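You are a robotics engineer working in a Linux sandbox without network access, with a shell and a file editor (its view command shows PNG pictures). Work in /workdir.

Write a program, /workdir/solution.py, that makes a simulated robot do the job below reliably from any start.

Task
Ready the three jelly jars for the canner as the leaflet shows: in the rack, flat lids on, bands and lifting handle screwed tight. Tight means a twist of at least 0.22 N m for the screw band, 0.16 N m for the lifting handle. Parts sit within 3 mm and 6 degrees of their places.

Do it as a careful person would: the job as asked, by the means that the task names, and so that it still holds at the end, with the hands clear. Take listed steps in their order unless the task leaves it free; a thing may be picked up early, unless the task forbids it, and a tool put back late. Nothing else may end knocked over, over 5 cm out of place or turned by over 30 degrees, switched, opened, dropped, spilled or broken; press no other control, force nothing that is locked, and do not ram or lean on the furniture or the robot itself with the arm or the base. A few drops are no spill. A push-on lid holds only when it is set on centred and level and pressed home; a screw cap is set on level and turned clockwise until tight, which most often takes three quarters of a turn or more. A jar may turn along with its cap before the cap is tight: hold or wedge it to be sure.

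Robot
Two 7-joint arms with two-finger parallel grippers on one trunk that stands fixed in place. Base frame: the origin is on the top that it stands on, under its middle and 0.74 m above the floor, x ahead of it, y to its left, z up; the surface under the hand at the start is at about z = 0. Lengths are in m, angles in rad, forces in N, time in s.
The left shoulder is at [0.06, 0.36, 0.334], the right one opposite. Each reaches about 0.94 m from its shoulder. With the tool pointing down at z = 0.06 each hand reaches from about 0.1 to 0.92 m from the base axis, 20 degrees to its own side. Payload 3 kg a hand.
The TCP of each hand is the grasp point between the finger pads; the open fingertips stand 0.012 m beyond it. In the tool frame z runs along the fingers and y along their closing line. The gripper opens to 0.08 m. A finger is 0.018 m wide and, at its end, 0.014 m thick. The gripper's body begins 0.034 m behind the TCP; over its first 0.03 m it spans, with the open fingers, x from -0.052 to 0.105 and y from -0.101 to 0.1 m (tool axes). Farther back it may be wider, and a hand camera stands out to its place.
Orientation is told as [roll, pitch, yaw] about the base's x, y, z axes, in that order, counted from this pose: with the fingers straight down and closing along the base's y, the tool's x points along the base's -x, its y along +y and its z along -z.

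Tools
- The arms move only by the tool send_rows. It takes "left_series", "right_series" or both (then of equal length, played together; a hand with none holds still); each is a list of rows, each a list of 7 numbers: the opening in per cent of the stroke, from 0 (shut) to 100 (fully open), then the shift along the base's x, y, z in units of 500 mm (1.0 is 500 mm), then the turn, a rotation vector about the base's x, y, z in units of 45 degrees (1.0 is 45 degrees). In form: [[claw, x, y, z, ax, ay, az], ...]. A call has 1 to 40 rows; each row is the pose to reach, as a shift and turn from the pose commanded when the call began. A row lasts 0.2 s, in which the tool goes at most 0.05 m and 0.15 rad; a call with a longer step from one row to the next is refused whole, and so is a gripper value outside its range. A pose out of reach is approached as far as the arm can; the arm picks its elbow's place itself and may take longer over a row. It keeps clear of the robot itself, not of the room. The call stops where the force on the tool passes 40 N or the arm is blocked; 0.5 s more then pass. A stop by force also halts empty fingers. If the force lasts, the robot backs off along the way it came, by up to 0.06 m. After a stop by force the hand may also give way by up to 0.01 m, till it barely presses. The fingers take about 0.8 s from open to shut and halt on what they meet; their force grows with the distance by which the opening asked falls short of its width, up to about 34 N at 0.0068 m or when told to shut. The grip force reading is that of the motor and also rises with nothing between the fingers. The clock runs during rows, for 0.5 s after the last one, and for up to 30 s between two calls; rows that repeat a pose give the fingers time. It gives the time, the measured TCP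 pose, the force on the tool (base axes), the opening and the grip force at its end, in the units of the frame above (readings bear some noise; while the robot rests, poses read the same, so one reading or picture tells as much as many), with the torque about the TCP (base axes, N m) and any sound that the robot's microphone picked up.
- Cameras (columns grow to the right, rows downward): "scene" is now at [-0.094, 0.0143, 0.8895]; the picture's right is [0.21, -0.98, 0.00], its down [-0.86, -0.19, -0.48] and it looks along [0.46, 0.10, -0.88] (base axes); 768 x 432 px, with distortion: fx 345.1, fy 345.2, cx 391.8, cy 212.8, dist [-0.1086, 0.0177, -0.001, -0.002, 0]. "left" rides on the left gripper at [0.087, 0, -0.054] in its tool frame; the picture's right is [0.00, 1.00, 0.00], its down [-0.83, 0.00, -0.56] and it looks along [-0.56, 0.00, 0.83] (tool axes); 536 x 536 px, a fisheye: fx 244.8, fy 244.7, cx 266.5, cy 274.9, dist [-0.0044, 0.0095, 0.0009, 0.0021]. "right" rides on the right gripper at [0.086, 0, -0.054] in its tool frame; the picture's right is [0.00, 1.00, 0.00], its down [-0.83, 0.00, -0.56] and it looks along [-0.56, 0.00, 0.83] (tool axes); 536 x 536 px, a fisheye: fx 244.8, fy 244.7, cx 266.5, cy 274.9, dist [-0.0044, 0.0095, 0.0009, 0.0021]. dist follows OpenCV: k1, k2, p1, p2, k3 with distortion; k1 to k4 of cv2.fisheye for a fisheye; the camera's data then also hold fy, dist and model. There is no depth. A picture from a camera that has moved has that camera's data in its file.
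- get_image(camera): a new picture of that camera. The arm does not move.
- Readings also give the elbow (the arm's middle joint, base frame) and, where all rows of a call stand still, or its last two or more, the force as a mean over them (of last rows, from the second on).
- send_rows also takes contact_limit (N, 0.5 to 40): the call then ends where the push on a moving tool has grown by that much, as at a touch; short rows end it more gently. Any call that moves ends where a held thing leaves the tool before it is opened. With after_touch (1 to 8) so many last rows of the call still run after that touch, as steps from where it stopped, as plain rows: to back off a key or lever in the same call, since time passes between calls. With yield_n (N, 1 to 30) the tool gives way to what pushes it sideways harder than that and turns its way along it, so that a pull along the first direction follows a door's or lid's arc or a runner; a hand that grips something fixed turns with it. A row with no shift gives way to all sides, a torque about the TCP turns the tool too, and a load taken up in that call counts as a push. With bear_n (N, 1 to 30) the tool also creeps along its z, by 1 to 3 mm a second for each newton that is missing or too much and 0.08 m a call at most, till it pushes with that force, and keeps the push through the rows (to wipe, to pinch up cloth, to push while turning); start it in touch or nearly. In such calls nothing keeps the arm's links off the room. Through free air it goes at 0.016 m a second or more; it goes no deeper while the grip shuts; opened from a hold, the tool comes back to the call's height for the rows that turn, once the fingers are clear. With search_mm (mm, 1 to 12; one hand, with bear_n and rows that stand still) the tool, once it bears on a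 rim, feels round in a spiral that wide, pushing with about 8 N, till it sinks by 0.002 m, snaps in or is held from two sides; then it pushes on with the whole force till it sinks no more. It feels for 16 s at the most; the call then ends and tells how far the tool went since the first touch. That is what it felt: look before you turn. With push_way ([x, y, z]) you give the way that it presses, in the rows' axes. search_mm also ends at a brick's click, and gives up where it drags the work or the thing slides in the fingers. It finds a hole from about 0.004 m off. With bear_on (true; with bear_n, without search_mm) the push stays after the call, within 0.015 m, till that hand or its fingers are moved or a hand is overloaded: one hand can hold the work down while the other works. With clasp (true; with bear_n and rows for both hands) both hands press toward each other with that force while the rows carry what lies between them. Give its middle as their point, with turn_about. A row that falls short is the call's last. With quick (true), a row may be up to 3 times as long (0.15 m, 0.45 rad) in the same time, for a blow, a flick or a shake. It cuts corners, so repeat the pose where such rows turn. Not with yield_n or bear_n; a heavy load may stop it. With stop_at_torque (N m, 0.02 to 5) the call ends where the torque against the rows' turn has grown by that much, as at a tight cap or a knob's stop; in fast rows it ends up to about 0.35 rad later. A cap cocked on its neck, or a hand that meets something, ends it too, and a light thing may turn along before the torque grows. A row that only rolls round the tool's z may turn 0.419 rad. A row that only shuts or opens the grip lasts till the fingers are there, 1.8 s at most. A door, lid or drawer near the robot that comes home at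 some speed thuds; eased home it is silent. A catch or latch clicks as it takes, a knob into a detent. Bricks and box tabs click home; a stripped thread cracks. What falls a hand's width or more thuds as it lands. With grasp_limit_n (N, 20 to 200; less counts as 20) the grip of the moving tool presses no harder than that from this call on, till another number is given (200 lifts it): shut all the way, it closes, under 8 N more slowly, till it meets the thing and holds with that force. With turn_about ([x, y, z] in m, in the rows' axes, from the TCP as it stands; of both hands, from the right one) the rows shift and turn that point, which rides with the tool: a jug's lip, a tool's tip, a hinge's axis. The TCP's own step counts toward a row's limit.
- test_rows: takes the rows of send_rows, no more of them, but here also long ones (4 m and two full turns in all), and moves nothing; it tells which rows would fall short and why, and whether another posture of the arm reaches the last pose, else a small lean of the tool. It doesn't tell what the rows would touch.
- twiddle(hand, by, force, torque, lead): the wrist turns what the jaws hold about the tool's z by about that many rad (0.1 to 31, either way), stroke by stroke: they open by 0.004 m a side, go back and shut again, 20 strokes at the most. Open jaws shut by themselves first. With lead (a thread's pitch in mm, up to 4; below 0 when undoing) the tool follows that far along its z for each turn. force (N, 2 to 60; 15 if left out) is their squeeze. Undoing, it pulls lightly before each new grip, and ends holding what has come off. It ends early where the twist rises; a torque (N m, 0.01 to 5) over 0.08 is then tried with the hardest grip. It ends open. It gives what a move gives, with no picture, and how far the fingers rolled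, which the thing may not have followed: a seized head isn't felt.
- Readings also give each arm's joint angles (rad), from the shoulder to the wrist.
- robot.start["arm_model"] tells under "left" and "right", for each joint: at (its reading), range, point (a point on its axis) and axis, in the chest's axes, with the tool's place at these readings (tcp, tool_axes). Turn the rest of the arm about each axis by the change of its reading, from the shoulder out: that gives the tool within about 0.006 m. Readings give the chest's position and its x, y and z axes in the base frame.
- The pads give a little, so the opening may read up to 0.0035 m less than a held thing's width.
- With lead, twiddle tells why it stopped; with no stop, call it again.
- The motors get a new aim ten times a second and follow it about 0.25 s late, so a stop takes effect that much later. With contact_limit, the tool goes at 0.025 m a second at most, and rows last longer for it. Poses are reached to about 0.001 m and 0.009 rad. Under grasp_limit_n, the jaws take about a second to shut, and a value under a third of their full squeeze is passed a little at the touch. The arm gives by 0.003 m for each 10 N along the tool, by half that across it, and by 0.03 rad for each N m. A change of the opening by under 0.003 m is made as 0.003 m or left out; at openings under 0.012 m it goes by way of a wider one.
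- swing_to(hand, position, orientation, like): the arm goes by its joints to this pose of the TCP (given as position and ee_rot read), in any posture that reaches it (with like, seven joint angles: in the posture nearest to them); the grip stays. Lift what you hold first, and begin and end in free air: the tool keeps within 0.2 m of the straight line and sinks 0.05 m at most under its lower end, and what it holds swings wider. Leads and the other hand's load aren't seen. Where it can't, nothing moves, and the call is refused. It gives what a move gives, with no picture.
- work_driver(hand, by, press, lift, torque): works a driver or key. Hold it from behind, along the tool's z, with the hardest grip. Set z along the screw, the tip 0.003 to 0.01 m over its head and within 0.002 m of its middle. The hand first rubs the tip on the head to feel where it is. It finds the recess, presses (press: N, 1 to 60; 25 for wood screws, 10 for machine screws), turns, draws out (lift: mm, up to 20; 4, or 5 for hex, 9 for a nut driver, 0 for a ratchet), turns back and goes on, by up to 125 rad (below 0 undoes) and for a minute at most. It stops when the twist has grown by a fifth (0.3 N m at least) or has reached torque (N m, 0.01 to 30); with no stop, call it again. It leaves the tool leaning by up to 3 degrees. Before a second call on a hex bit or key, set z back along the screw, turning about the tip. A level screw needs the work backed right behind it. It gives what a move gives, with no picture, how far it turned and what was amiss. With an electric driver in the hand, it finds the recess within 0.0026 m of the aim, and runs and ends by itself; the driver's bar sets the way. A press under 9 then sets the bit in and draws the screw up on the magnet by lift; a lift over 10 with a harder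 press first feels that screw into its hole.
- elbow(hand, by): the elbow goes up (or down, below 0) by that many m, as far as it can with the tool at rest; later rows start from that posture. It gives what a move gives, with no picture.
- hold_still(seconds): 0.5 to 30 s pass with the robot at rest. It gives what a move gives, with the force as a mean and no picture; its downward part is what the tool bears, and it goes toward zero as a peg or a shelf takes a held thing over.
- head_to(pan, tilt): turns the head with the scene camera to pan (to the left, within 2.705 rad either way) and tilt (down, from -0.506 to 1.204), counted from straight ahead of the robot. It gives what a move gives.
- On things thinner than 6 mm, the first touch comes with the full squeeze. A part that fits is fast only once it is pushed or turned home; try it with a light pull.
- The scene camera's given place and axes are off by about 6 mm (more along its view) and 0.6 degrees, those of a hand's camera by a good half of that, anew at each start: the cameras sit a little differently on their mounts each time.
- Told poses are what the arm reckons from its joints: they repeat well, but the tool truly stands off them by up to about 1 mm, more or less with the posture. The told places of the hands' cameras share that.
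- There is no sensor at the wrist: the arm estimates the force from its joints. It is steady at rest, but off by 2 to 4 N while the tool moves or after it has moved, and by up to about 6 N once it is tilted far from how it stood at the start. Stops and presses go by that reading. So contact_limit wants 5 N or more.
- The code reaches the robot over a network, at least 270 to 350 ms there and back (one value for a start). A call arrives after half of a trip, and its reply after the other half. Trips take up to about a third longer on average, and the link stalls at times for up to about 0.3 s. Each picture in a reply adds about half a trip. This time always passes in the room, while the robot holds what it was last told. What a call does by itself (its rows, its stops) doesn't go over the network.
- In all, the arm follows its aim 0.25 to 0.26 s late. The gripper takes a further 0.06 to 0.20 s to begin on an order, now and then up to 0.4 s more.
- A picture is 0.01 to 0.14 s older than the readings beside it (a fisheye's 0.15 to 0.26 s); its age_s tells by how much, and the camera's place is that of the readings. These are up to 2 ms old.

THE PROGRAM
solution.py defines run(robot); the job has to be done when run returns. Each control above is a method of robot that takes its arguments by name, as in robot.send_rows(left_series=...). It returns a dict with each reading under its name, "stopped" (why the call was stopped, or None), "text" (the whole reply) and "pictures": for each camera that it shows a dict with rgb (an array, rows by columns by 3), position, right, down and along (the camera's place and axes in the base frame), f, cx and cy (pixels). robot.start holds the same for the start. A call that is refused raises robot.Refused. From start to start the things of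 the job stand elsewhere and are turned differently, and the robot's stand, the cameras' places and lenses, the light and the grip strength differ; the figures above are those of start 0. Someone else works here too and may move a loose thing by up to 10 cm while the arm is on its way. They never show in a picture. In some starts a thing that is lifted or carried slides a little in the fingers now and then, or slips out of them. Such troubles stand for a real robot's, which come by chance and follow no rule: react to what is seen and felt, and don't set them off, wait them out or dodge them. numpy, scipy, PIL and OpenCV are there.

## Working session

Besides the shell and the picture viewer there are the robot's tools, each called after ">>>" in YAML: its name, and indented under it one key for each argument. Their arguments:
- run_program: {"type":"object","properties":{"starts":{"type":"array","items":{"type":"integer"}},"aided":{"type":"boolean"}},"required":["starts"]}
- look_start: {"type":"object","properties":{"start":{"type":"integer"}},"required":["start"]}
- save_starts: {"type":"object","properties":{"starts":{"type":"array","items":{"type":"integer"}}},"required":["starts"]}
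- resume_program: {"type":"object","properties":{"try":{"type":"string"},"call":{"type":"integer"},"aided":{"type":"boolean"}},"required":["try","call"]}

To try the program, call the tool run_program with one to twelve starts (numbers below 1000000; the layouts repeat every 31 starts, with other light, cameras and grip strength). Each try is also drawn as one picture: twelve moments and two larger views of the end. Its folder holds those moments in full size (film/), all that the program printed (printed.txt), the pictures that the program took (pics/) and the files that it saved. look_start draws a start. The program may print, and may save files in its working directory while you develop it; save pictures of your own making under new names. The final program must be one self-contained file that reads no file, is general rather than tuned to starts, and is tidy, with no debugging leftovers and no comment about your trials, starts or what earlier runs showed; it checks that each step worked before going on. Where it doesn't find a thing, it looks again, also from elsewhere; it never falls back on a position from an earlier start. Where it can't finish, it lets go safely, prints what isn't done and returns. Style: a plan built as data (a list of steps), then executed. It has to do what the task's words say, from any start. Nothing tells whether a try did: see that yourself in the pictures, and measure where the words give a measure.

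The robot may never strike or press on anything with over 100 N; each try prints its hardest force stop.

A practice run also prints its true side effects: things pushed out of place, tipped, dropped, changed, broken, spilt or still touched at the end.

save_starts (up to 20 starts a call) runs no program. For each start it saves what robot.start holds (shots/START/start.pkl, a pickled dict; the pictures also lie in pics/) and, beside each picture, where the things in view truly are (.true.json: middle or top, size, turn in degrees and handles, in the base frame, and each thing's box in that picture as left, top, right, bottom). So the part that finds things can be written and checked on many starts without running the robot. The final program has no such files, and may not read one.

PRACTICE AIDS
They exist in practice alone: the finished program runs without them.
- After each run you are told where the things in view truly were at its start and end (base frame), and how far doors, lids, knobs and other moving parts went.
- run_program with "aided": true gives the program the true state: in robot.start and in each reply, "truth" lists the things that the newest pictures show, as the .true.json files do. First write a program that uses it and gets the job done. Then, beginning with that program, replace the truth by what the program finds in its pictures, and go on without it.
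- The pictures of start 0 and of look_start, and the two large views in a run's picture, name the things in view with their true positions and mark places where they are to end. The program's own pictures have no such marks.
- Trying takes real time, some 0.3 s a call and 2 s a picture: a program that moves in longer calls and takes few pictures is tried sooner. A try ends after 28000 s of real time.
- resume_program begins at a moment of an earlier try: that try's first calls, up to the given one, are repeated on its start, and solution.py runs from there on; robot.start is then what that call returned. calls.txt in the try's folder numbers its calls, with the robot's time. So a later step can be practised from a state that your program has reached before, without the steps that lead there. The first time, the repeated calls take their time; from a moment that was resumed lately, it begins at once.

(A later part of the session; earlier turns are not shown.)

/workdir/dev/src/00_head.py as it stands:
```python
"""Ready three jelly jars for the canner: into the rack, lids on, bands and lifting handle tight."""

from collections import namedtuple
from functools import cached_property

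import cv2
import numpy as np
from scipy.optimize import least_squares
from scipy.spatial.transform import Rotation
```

```bash
cd /workdir; cat dev/src/36_things.py dev/src/40_world.py
```

```text
# --------------------------------------------------------------------------- the things and how they look

def leaning(tilt, count):
    """Axes that lean by tilt degrees, all round."""
    return list(ring(np.sin(np.radians(tilt)), np.cos(np.radians(tilt)), count))


class Area:
    """The part of the table that is searched: round a point, and not under the leaflet."""

    def __init__(self, middle, radius, leaflet, rack):
        self.middle, self.radius, self.leaflet, self.rack = middle, radius, leaflet, rack

    def holds(self, points):
        local = np.abs(carry(inverse(self.leaflet), points))
        return ((np.linalg.norm((points - self.middle)[..., :2], axis=-1) < self.radius) & (points[..., 0] > 0.09)
                & ((local[..., 0] > LEAFLET.depth) | (local[..., 1] > LEAFLET.width)))

    def clear_of_rack(self, points):
        return (np.linalg.norm((points - self.rack[:3, 3])[..., :2], axis=-1) > RACK_RADIUS) | (points[..., 2] > 0.06)

    def sheet(self, height, step):
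        return sheet(self.middle - self.radius - 0.04, self.middle + self.radius + 0.04, height, step)

    def peaks(self, score, points, count, apart, least):
        return peaks(score * self.holds(points), points, count, apart, least)


Thread = namedtuple("Thread", "home press torque least_turn quick_turn most_turn")


class Kind:
    """A turned part: its frame lies in its middle, with z toward the end that belongs on top."""

    name, count = "", 3
    parts = ()                # the cylinders that make it up: radius, bottom, top
    grips = ()                # heights of the grasp point above its middle, the best first
    spare_grips = ()          # more of them, good enough to move it to a better spot
    pitches = (0, 0)          # the tool's lean (degrees) against its axis with which it can be put in place
    rests = ()                # leans (degrees) with which it can be let go on the table, the best first
    seat = 0.0                # height of its middle as it is put in place
    way_in = 0.0              # how far above that it is still clear of everything
    play = 0.0                # how far off centre it may then be
    thread = None
    least_fit = 0.5
    contrast = None

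    @property
    def bottom(self):
        return self.parts[0][1]

    def solids(self, pose):
        return [Solid(pose @ frame((low + high) / 2.0 * Z), (radius, (high - low) / 2.0))
                for radius, low, high in self.parts]

    def points(self):
        return np.vstack([ring(radius, height, 12) for radius, low, high in self.parts
                          for height in np.linspace(low, high, int((high - low) / 0.02) + 2)])

    def width(self, height):
        return 2.0 * min(self.parts, key=lambda part: max(part[1] - height, height - part[2]))[0]

    def lowest(self, pose):
        return carry(pose, self.points())[..., 2].min(-1)

    def fit(self, views, poses, **options):
        return best_fit(views, self, poses, **options)

    def settle(self, views, pose, hiders):
        """A thing that nearly stands on the table, a board or a pedestal does so exactly, if that fits as well."""
        level = min((0.0, BOARD_TOP, PEDESTAL_TOP), key=lambda top: abs(pose[2, 3] + self.bottom - top))
        tilt, off = np.degrees(tilt_of(pose)), abs(pose[2, 3] + self.bottom - level)
        if tilt > 16.0 or off > 0.007:
            return pose
        standing, score = fit(views, self, frame((*pose[:2, 3], level - self.bottom)), (0.004, 0.002, 0.0015), sliding, hiders)
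        return standing if tilt < 7.0 and off < 0.005 or score > agreement(views, self, pose, hiders) - 0.06 else pose


class Jar(Kind):
    name = "jar"
    parts = ((0.027, -0.031, 0.016), (0.0225, 0.016, 0.031))
    grips, spare_grips, pitches, rests = (0.012, 0.006), (0.0,), (-16, 16), (0, 8, 15, 90)
    seat, way_in, play = 0.034, 0.03, 0.012
    least_fit = 0.45
    jelly = ((0.0, -0.0275), (0.021, -0.0275), (0.024, -0.0245), (0.024, 0.0115), (0.0204, 0.018), (0.0204, 0.0235),
             (0.0, 0.0235))
    contrast = staticmethod(step_of((0.65, -1.0, 0.3), 0.12))

    def outline(self, eye):
        """The jelly through the glass and, seen from above, its brighter top inside the mouth."""
        body = silhouette(self.jelly, eye)
        slant = np.degrees(angle_between(eye, Z))
        if slant > 60.0:
            return body
        near = circle_edge(0.0201, 0.031)[0] @ unit(eye * (1.0, 1.0, 0.0)) / 0.0201
        top = join(part_of(circle_edge(0.0204, 0.0235), near < 0.0), part_of(circle_edge(0.0201, 0.031), near > 0.35))
        return top if slant < 18.0 else join(top, part_of(body, body[0][:, 2] < 0.012))

    def guesses(self, views, area):
        points = np.array([area.sheet(height, 0.003) for height in (0.035, 0.06)])
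        score = np.array([ring_mean(seen(views, "jelly", layer), 0.0, 0.024, 0.003) for layer in points])
        return [[along(spot * (1.0, 1.0, 0.85), axis) for axis in [Z] + leaning(25, 4) + leaning(90, 8)]
                for spot in area.peaks(score, points, 5, 0.045, 0.3)]

    def fit(self, views, poses, **options):
        """The jelly narrows toward the mouth; both ways round are tried."""
        found = best_fit(views, self, poses, **options)
        flipped = best_fit(views, self, [found[0] @ spin(X, np.pi, -0.002 * Z)], **options)
        log("     jar ways", found[1], flipped[1])  # dev
        return max(found, flipped, key=lambda f: f[1] + 0.08 * f[0][2, 2])


class Lid(Kind):
    name = "lid"
    parts = ((0.0245, -0.0025, 0.0025),)
    grips, spare_grips, pitches, rests = (0.0103,), (0.005, 0.0), (-8, 8), (0, 15, 30, 45)
    seat, way_in, play = 0.065, 0.008, 0.0024

    @staticmethod
    def contrast(inner, outer):
        """Gold against anything else, or glare against something darker."""
        glare = ramp(inner[..., 1], 200.0, 245.0) * (inner - outer)[..., 1] / 50.0
        return np.maximum(step_of((0.15, 0.75, -1.6), 0.2)(inner, outer), glare)

    def outline(self, eye):
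        return silhouette(((0.0, -0.0005), (0.0246, -0.0005), (0.0246, 0.002), (0.0, 0.002)), eye)

    def guesses(self, views, area):
        points = np.array([area.sheet(height, 0.003) for height in (0.005, 0.017, 0.03, 0.048, 0.067)])
        gold = [seen(views, "gold", layer) for layer in points]
        score = np.array([ring_mean(g, 0.0, 0.023, 0.003) - 2.0 * ring_mean(g, 0.028, 0.04, 0.003) for g in gold])
        return [[along(spot, axis) for axis in [Z] + leaning(25, 4)] for spot in area.peaks(score, points, 5, 0.04, 0.2)]


class Band(Kind):
    name = "band"
    parts = ((0.028, -0.0075, 0.0075),)
    grips, spare_grips, pitches, rests = (0.006, 0.009), (0.0,), (-8, 8), (0, 15, 30, 45, 90)
    seat, way_in, play = 0.068, 0.015, 0.008
    thread = Thread(home=0.062, press=25.0, torque=0.4, least_turn=3.5, quick_turn=5.5, most_turn=16.0)
    least_fit = 0.55
    contrast = staticmethod(step_of((-0.3, 0.0, 1.0), 0.15))

    def outline(self, eye):
        return join(circle_edge(0.0274, 0.0068), circle_edge(0.0183, 0.0068, -1.0, 36))

    def guesses(self, views, area):
        points = np.array([area.sheet(height, 0.002) for height in (0.015, 0.027, 0.042, 0.058, 0.075)])
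        grey = [seen(views, "grey", layer) for layer in points]
        score = np.array([ring_mean(g, 0.018, 0.027, 0.002) - 0.5 * ring_mean(g, 0.0, 0.012, 0.002)
                          - ring_mean(g, 0.033, 0.04, 0.002) for g in grey])
        return [[along(spot - 0.007 * axis, axis) for axis in [Z] + leaning(20, 6)]
                for spot in area.peaks(score, points, 6, 0.035, 0.15)]


class Handle(Kind):
    name, count = "handle", 1
    parts = ((0.0065, -0.06, 0.038), (0.017, 0.038, 0.06))
    grips, spare_grips, pitches, rests = (0.049,), (0.02, 0.0, -0.02, -0.04, -0.052), (-64, 8), (85,)
    seat, way_in, play = 0.076, 0.018, 0.01
    thread = Thread(home=0.072, press=22.0, torque=0.3, least_turn=9.0, quick_turn=17.0, most_turn=45.0)
    least_fit = 0.45
    shape = ((0.0, -0.06), (0.006, -0.06), (0.006, 0.038), (0.013, 0.0381), (0.0165, 0.042), (0.0165, 0.056),
             (0.013, 0.06), (0.0, 0.06))
    contrast = staticmethod(any_step)

    def outline(self, eye):
        return silhouette(self.shape, eye)

    def likeness(self, views, poses):
        """How much the colours at each pose are those of a dark knob on a lighter metal tube."""
        knob = carry(poses, np.vstack([ring(0.009, height, 8) for height in (0.044, 0.049, 0.054)]))
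        tube = carry(poses, np.linspace(-0.055, 0.03, 10)[:, None] * Z)
        darker = seen(views, "light", tube).mean(-1) - seen(views, "light", knob).mean(-1)
        metal = 1.0 - seen(views, "felt", tube).mean(-1)
        return ramp(seen(views, "dark", knob).mean(-1), 0.4, 0.85) * ramp(metal, 0.2, 0.7) * ramp(darker, -0.1, 0.3)

    def guesses(self, views, area):
        found = []
        for height, axes in ((0.024, leaning(81, 90)), (0.088, leaning(85, 90)), (0.121, [Z])):
            points = area.sheet(height, 0.003)
            dark = seen(views, "dark", points)
            knobs = ring_mean(dark, 0.0, 0.013, 0.003) - 0.5 * ring_mean(dark, 0.024, 0.034, 0.003)
            for knob in area.peaks(knobs * area.clear_of_rack(points), points, 6 if height < 0.05 else 2, 0.025, 0.35):
                poses = np.array([along(knob - 0.049 * axis, axis) for axis in axes])
                tubes = [seen(views, "plain", carry(poses, np.linspace(-0.055, 0.03, 10)[:, None] * Z)
                              + aside * np.cross(Z, axes)[:, None]).mean(-1) for aside in (0.0, -0.014, 0.014)]
                score = self.likeness(views, poses) * (0.3 + tubes[0] - 0.4 * (tubes[1] + tubes[2]))
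                if score.max() > 0.05:
                    found.append([shifted(poses[np.argmax(score)], rise * Z) for rise in (0.0, -0.006, 0.006)])
        return found

    def fit(self, views, poses, **options):
        pose, score = best_fit(views, self, poses, **options)
        return pose, score * self.likeness(views, pose)


JAR, LID, BAND, HANDLE = KINDS = Jar(), Lid(), Band(), Handle()


# --------------------------------------------------------------------------- what stands on the table

TABLE = block((-1.0, -2.0, -1.0), (2.0, 2.0, 0.0))
TRAVEL_FLOOR = block((-1.0, -2.0, -1.0), (2.0, 2.0, CARRY_HEIGHT - 0.005))
MAST = capsule(np.zeros(3), np.array([-0.1, 0.0, 0.9]), 0.06)
STUD = 3


class Trouble(Exception):
    """A step did not work out as planned."""


class Thing:
    """One jar, lid, band or handle; place is its cup, or the stud, once it is there."""

    def __init__(self, kind, pose, views, score):
        self.kind, self.pose, self.views, self.score = kind, pose, views, score
        self.place, self.tight = None, False

    @property
    def middle(self):
        return self.pose[:3, 3]


class World:
    """Everything that the pictures have shown so far."""

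    def __init__(self, scene):
        self.rack = frame(spot_rack([scene])[0])
        self.far = self.left = 0.0
        self.measure_table([scene])
        self.boards, self.leaflet, self.pedestals = {}, None, []
        self.things = []

    def measure_table(self, views):
        self.far = table_edge(views, self.rack, X, self.rack[0, 3] + 0.34)
        self.left = table_edge(views, self.rack, Y, max(self.rack[1, 3] + 0.4, 0.5))

    def measure_fixtures(self, views):
        """Finds the boards and the leaflet; tells whether all of them showed."""
        low, high = (0.05, self.rack[1, 3] - 0.6), (self.far, self.left)
        boards = {board: board.find(views, low, high) for board in (JAR_BOARD, LID_BOARD)}
        leaflet, score = LEAFLET.find(views, self.rack)
        log("fixtures", [(p[:2, 3], s) for p, s in boards.values()], leaflet[:2, 3], score)  # dev
        if min(score, *(found[1] for found in boards.values())) < 0.25:
            return False
        self.boards, self.leaflet = {board: found[0] for board, found in boards.items()}, leaflet
        return True

    def room(self):
        """The walls at the table's far and left edges, with the window sill and the breaker box."""
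        far, left = self.far, self.left
        return [MAST, block((far, -2.0, 0.0), (far + 1.0, 2.0, 2.0)),
                block((far - 0.05, -2.0, 0.2), (far + 1.0, left - 0.7, 2.0)),
                block((-1.0, left, 0.0), (2.0, left + 1.0, 2.0)),
                block((far - 0.58, left - 0.085, 0.47), (far - 0.24, left + 1.0, 2.0)),
                block((far - 0.56, left - 0.115, 0.65), (far - 0.49, left + 1.0, 0.82))]

    def ground(self):
        return [TABLE] + [board.solids(pose)[0] for board, pose in self.boards.items()]

    def standing(self, without=()):
        """What stands on the table; until that is known, the room that it may take up."""
        if self.leaflet is None:
            return [block((0.1, -2.0, 0.0), (2.0, 2.0, 0.125)), block((self.rack[0, 3] + 0.2, -2.0, 0.0), (2.0, 2.0, 0.27))]
        solids = RACK.solids(self.rack) + LEAFLET.solids(self.leaflet) + self.pedestals
        solids += [solid for board, pose in self.boards.items() for solid in board.solids(pose)[1:]]
        return solids + [solid for thing in self.things if thing not in without for solid in thing.kind.solids(thing.pose)]

    def solids(self, without=()):
        return self.ground() + self.room() + self.standing(without)

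    # ---- the rack and what is in it

    def placed(self, kind, place):
        return next((thing for thing in self.things if thing.kind is kind and thing.place == place), None)

    def loose(self, kind):
        return [thing for thing in self.things if thing.kind is kind and thing.place is None]

    def stack(self, place):
        return [thing for kind in KINDS for thing in [self.placed(kind, place)] if thing]

    def seat(self, kind, place):
        """Where a thing's middle belongs as it is put in place."""
        below = [thing for thing in self.stack(place) if KINDS.index(thing.kind) < KINDS.index(kind)]
        spot = below[-1].middle if below else carry(self.rack, np.vstack([CUPS, np.zeros(3)]))[place]
        return np.array([*spot[:2], kind.seat])

    def move_rack(self, pose):
        for thing in self.things:
            if thing.place is not None:
                thing.pose = pose @ inverse(self.rack) @ thing.pose
        self.rack = pose

    def cup_colours(self, views, racks, cup):
        """How much of a cup's mouth shows jelly, and how much a lid, for each pose of the rack."""
        return [seen(views, name, carry(racks, CUPS[cup] + ring(0.015, height, 16))).mean(-1)
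                for name, height in (("jelly", 0.0545), ("gold", 0.064))]

    def locate_rack(self, views):
        """Finds the rack again by its rim, and its turn by what its cups hold."""
        before = self.rack
        for wide in (False, True):
            if wide:
                middle = spot_rack(views, before[:3, 3] - 0.24, before[:3, 3] + 0.24)[0]
                self.move_rack(frame(middle, before[:3, :3]))
            pose, score = fit(views, RACK, self.rack, motions=sliding, hiders=self.standing())
            log("     rack rim", (pose[:2, 3] - before[:2, 3]) * 1000, score)  # dev
            if score > 0.4:
                break
        else:
            self.move_rack(before)
            raise Trouble("the rack does not show")
        turns = np.radians(np.arange(-60.0, 60.0, 1.0))
        poses, score = pose @ spin(Z, turns), -0.7 * np.abs(turns)
        for cup in range(3):
            if self.placed(JAR, cup):
                score += np.maximum(*self.cup_colours(views, poses, cup))
            else:
                light = [seen(views, "light", carry(poses, (HOLES[cup][:, None] + ring(radius, 0.0, 4)).reshape(-1, 3)))
                         for radius in (0.0015, 0.0055)]
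                score += np.clip(3.0 * (light[1] - light[0]) * (np.minimum(*light) > 0.0), -1.0, 1.0).mean(-1)
        log("     rack turn", np.degrees(turns[np.argmax(score)]), score.max())  # dev
        pose = poses[np.argmax(score)]
        empty = [cup for cup in range(3) if not self.placed(JAR, cup)]
        self.move_rack(fit_holes(views, pose, empty) if empty else pose)
        check("rack", self.rack)  # dev

    def hiders_of(self, thing):
        """What may hide part of a placed thing."""
        own = [other for other in self.stack(thing.place) if KINDS.index(other.kind) <= KINDS.index(thing.kind)]
        return RACK.solids(self.rack)[2:] + [
            solid for other in self.things if other not in own for solid in other.kind.solids(other.pose)]

    def locate_stack(self, views, cup):
        """Finds the top of what stands in a cup exactly; tells whether it is there."""
        stack = self.stack(cup)
        top = stack[-1]
        pose, score = slide_onto(views, top.kind, top.pose, self.hiders_of(top))
        log("     stack", cup, top.kind.name, (pose[:2, 3] - top.middle[:2]) * 1000, score)  # dev
        check(top.kind.name, pose)  # dev
        if score < 0.8 * top.kind.least_fit:
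            return False
        for thing in stack:
            thing.pose = frame((*pose[:2, 3], thing.middle[2]))
        return True

    def still_placed(self, thing, views):
        """Whether the views show a placed thing sitting level on what is under it; its place is made exact."""
        kind, hiders = thing.kind, self.hiders_of(thing)
        level, score = slide_onto(views, kind, thing.pose, hiders)
        tipped, tipped_score = fit(views, kind, level, (0.004, 0.003, 0.002, 0.0015), tipping, hiders)
        off = level[:2, 3] - self.seat(kind, thing.place)[:2]
        log("     placed?", kind.name, "off", off * 1000, "moved", (level[:2, 3] - thing.middle[:2]) * 1000, "score %.2f tipped %.2f tilt %.1f" % (score, tipped_score, np.degrees(tilt_of(tipped))))  # dev
        check(kind.name, level)  # dev
        askew = tilt_of(tipped) > np.radians(4.0) and tipped_score > score + 0.12
        if askew or score < 0.8 * kind.least_fit or np.linalg.norm(off) > kind.play:
            return False
        for each in self.stack(thing.place) if kind is BAND else [thing]:
            each.pose = frame((*level[:2, 3], each.middle[2]))
        return True

    def review_rack(self, views):
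        """Whatever no longer shows in its place is no longer counted as being there."""
        self.locate_rack(views)
        for cup in range(3):
            jelly, gold = self.cup_colours(views, self.rack, cup)
            log("     cup", cup, jelly, gold)  # dev
            for thing in self.stack(cup)[::-1]:
                shows = {JAR: jelly + gold > 0.3, LID: gold > 0.5 * jelly + 0.15}.get(thing.kind, True)
                if shows and (self.locate_stack(views, cup) or thing.kind is not BAND):
                    break
                self.things.remove(thing)
        for handle in self.stack(STUD):
            if not self.still_placed(handle, views):
                self.things.remove(handle)

    def in_the_way(self, kind, place):
        """The loose things that lie on a place or close by it."""
        column = self.seat(kind, place) + np.linspace(kind.bottom, 0.1, 12)[:, None] * Z
        return [thing for thing in self.things if thing.place is None
                and clearance(column, thing.kind.solids(thing.pose)) < kind.parts[0][0] + 0.006]

    def adopt(self, thing, views):
        """Counts a thing as placed if it sits level where one of its kind belongs next."""
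        kind, pose = thing.kind, thing.pose
        for place in [STUD] if kind is HANDLE else range(3):
            off = thing.middle - self.seat(kind, place)
            if len(self.stack(place)) == KINDS.index(kind) % STUD and np.linalg.norm(off) < 0.015 and tilt_of(pose) < 0.3:
                screwed = kind.thread and thing.middle[2] < (kind.seat + kind.thread.home) / 2.0
                thing.place, thing.pose = place, frame((*pose[:2, 3], kind.thread.home if screwed else kind.seat))
                if self.still_placed(thing, views):
                    return True
                thing.place, thing.pose = None, pose
        return False

    # ---- loose things

    def refine(self, thing, view):
        """Makes a loose thing's pose exact by a close view."""
        kind, views = thing.kind, thing.views[-4:] + [view]
        hiders = self.hiders() + [
            solid for other in self.things if other is not thing for solid in other.kind.solids(other.pose)]
        near = slide_onto([view], kind, thing.pose, hiders)[0]
        pose = kind.settle(views, best_fit(views, kind, [thing.pose, near], hiders=hiders)[0], hiders)
        exact, score = fit([view], kind, pose, (0.003, 0.002, 0.0015), sliding, hiders)
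        log("     near", kind.name, (near[:2, 3] - thing.middle[:2]) * 1000, (pose[:3, 3] - thing.middle) * 1000, (exact - pose)[:2, 3] * 1000, "%.2f" % score)  # dev
        if score < 0.75 * kind.least_fit or np.linalg.norm(exact - pose) > 0.003:
            raise Trouble(f"the {kind.name} is not where it was seen")
        thing.pose, thing.views = exact, views
        check(kind.name, thing.pose)  # dev

    def hiders(self):
        return LEAFLET.solids(self.leaflet) + [solid for board, pose in self.boards.items() for solid in board.solids(pose)]

    def unmoved(self, thing, views):
        pose, score = fit(views, thing.kind, thing.pose, (0.005, 0.003, 0.002), sliding, self.hiders())
        return score > thing.kind.least_fit and np.linalg.norm(pose[:3, 3] - thing.middle) < 0.003

    def search(self, views, middle, radius):
        """Brings what is known of the loose things round a point up to date; one at that point is measured anew."""
        area, hiders = Area(middle, radius, self.leaflet, self.rack), self.hiders()
        old = [thing for thing in self.things if thing.place is None and area.holds(thing.middle[None])[0]
               and not (np.linalg.norm((thing.middle - middle)[:2]) > 0.03 and self.unmoved(thing, views))]
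        self.things = [thing for thing in self.things if thing not in old]
        for kind in KINDS:
            guesses = kind.guesses(views, area) + [[thing.pose] for thing in old if thing.kind is kind]
            for pose, score in sorted((kind.fit(views, poses, hiders=hiders) for poses in guesses), key=lambda f: -f[1]):
                rivals = [thing for thing in self.things if thing.kind is kind]
                apart = min((np.linalg.norm(thing.middle - pose[:3, 3]) for thing in rivals), default=1.0)
                log("   found", kind.name, pose[:3, 3], "tilt %.0f" % np.degrees(tilt_of(pose)), "%.2f" % score, "apart %.3f" % apart)  # dev
                sunk = clearance(carry(pose, kind.points()), LEAFLET.solids(self.leaflet) + [TABLE]) < -0.007
                if score < kind.least_fit or sunk or apart < 0.025:
                    continue
                if len(rivals) == kind.count:
                    weakest = min(rivals, key=lambda thing: thing.score + (thing.place is not None))
                    if weakest.place is not None or score < weakest.score + 0.03:
                        continue
                    self.things.remove(weakest)
                thing = Thing(kind, pose, views, score)
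                self.things.append(thing)
                if not self.adopt(thing, views):
                    thing.pose = kind.settle(views, pose, hiders)
                check(kind.name, thing.pose)  # dev
        for lid in self.loose(LID):
            if abs(lid.middle[2] + LID.bottom - PEDESTAL_TOP) < 1e-4 and clearance(lid.middle[None], self.pedestals) > 0.01:
                self.pedestals.append(Solid(frame(lid.middle * (1.0, 1.0, 0.0)), (0.017, PEDESTAL_TOP - 0.001)))

    def free_spots(self, views, without=()):
        """Points of bare felt, each with the room that it has round it."""
        spots = grid(np.arange(0.16, 0.56, 0.035), self.rack[1, 3] + np.arange(-0.49, 0.5, 0.035), (0.0,))
        bare = seen(views, "felt", spots[:, None] + np.vstack([ring(0.02, 0.0, 6), ring(0.045, 0.0, 12)])).mean(-1)
        room = clearance(spots[:, None] + 0.008 * Z, self.solids(without)[1:], most=0.12)
        return spots[(bare > 0.85) & (room > 0.05)], room[(bare > 0.85) & (room > 0.05)]
```

```bash
cd /workdir; cat dev/src/devlog.py dev/build.py dev/lg.sh /tmp/ed.py; cat dev/rv.py; ls runs; ls runs/020_start24 | head -30
```

```text
import time, pickle, os
np.set_printoptions(precision=4, suppress=True, linewidth=220)
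_LOG = []; _T = {'truth': None, 'n': 0, 'clock': 0.0}
def log(*a):
    if not _LOG: _LOG.append(open('log.txt', 'w', buffering=1) if '/runs/' in os.getcwd() else open('/tmp/log.txt', 'w', buffering=1))
    print(*[np.round(x, 4 if np.abs(x).max() < 1 else 1) if isinstance(x, (np.ndarray, np.floating)) and np.size(x) and np.size(x) != 7 else x for x in a], file=_LOG[0])
def log_reply(side, r):
    extra = [l[:260] for l in r["text"].split("\n") if not l.startswith(("left", "right", "chest", "head", "clock"))] if _T['n'] else ''
    log("  #%d" % _T['n'], side[0], r["clock"], r[side + "_position"], r[side + "_ee_rot"], "F", r[side + "_force"], "Tz", r[side + "_ft_torque"][2], "w", r[side + "_grip_width"], "q7", r[side + "_joint angles"][6], extra or "")
def describe(g):
    a = g[:3, 2]
    return "(%.1f %.1f %.1f p%.1f r%.1f)" % (*(1000 * g[:3, 3]), np.degrees(np.arctan2(a[0], -a[2])), np.degrees(np.arcsin(a[1])))
def nearest(name, p):
    T = [t for t in _T['truth'] or [] if t['name'].endswith(name.split()[0]) and 'centre' in t]
    return min(T, key=lambda t: np.linalg.norm(np.array(t['centre']) - p)) if T else None
def check(name, pose, tool=None):
    t = nearest(name, pose[:3, 3])
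    if t:
        e = 1000 * (pose[:3, 3] - t['centre']) * ((1, 1, 0) if name == 'rack' else 1)
        if tool is not None: e = e @ tool[:3, :3]
        log("       ERR", name, np.round(e, 1), "tilt %.1f true %s" % (np.degrees(tilt_of(pose)), t['tilt']), t['centre'], t['yaw'])
def check_turn(hand, turned):
    p = hand.pose[:3, 3]
    log("     turned %.2f" % turned, [(n, t['centre'], t['yaw'], t['tilt']) for n in (('band', 'jar', 'rack') if p[2] < 0.1 else ('handle', 'rack')) for t in [nearest(n, p)] if t])
def keep_picture(hand, picture):
    with open('views.pkl' if '/runs/' in os.getcwd() else '/tmp/views.pkl', 'ab') as f:
        pickle.dump(dict(n=_T['n'], side=hand.side, tool=hand.pose, mount=hand.mount, width=hand.width, felt=hand.felt, truth=_T['truth'],
                         held=hand.held and hand.held.kind.name, grip=hand.grip, pic={k: v for k, v in picture.items() if k != 'rgb'}), f)
    log("  #%d picture" % _T['n'], hand.side)
class Spy:
    def __init__(s, robot): s.robot, s.start, s.Refused = robot, robot.start, robot.Refused; _T['truth'] = robot.start.get('truth')
    def __getattr__(s, name):
        def call(**k):
            r = getattr(s.robot, name)(**k); _T['n'] += 1
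            if r.get('truth'): _T['truth'] = r['truth']
            return r
        return call
import sys,glob,re,os
# build.py out [final] [extra files...]
out=sys.argv[1]; final='final' in sys.argv[2:]
extra=[a for a in sys.argv[2:] if a.endswith('.py')]
skip=[a[1:] for a in sys.argv[2:] if a.startswith('-')]
src=''
for f in sorted(glob.glob('/workdir/dev/src/[0-9]*.py')):
    if any(os.path.basename(f).startswith(s) for s in skip): continue
    src+=open(f).read()
    if f.endswith('00_head.py') and not final: src+=open('/workdir/dev/src/devlog.py').read()
for f in extra: src+=open(f).read()
if final:
    src='\n'.join(l for l in src.split('\n') if not l.rstrip().endswith('# dev'))
    src=src.replace(' as why:',':')
open(out,'w').write(src.rstrip('\n')+'\n')
#!/bin/bash
# lg.sh run from to [width]
sed -n "$2,$3p" /workdir/runs/$1/log.txt | grep -v "option\|found\|jar ways\| picture " | sed 's/; the commanded pose is now the measured one//; s/, /,/g' | cut -c1-${4:-230}
def sub(f,a,b,c=1):
    p='/workdir/dev/src/'+f; s=open(p).read(); assert a in s,(f,a); open(p,'w').write(s.replace(a,b,c))
def between(f,a,b,new):
    p='/workdir/dev/src/'+f; s=open(p).read(); i=s.index(a); j=s.index(b,i+1) if b else len(s); open(p,'w').write(s[:i]+new+s[j:])
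"""views of a run"""
import sys,glob,pickle,os; sys.path.insert(0,'/workdir/dev')
import numpy as np, cv2
from PIL import Image
def metas(run):
    d='/workdir/runs/'+run; M=[]
    with open(d+'/views.pkl','rb') as f:
        while True:
            try: M.append(pickle.load(f))
            except EOFError: break
    P=[p for p in sorted(glob.glob(d+'/pics/*.png'),key=lambda p:int(os.path.basename(p).split('_')[0])) if 'scene' not in p and not os.path.basename(p).startswith('000')]
    assert len(P)==len(M),(len(P),len(M))
    for m,p in zip(M,P): m['file']=p
    return {m['n']:m for m in M}
def view(L,m,mount=None,felt=None):
    pic=dict(m['pic'],rgb=np.array(Image.open(m['file']).convert('RGB')))
    return L.View(pic,m['tool']@(m['mount'] if mount is None else mount),m['tool'],m['width'],m['felt'] if felt is None else felt)
def crop(L,v,p,half=0.06,size=360,marks=(),gamma=0.8):
    c=v.project(np.array([p]))[0]; r=half*v.focal[0]/np.linalg.norm(np.array(p)-v.eye); s=size/(2*r)
    A=np.float32([[s,0,size/2-s*c[0]],[0,s,size/2-s*c[1]]])
    im=cv2.warpAffine(np.clip(v.rgb,0,255),A,(size,size),flags=cv2.INTER_CUBIC); im=(255*np.clip(im/255,0,1)**gamma).astype(np.uint8)
    for (kind,pose),col in zip(marks,[(255,0,0),(0,255,255),(255,0,255)]):
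        pts=L.carry(pose,kind.outline(L.carry(L.inverse(pose),[v.eye])[0])[0])
        for u in v.project(pts)@A[:,:2].T+A[:,2]: cv2.circle(im,(int(round(u[0])),int(round(u[1]))),1,col,-1)
    return im
def save(ims,cols,out='/workdir/dev/a.png'):
    ims=list(ims)+[np.zeros_like(ims[0])]*(-len(ims)%cols)
    Image.fromarray(np.vstack([np.hstack(ims[i:i+cols]) for i in range(0,len(ims),cols)])).save(out)
def true(m,name,p=None):
    T=[t for t in m['truth'] if t['name'].endswith(name)]
    return T if p is None else min(T,key=lambda t:np.linalg.norm(np.array(t['centre'])-p))
003_start0
004_start0
005_start0
006_start0
007_start0
008_start0
009_start0
010_start0
011_start0
012_start0
013_start0
014_start0
015_start0
016_start0
017_start1
017_start4
017_start5
018_start1
018_start18
018_start24
018_start27
018_start3
018_start4
019_start0
019_start6
020_start0
020_start15
020_start24
020_start6
calls.txt
film
film.png
log.txt
pics
printed.txt
solution.py
views.pkl
```

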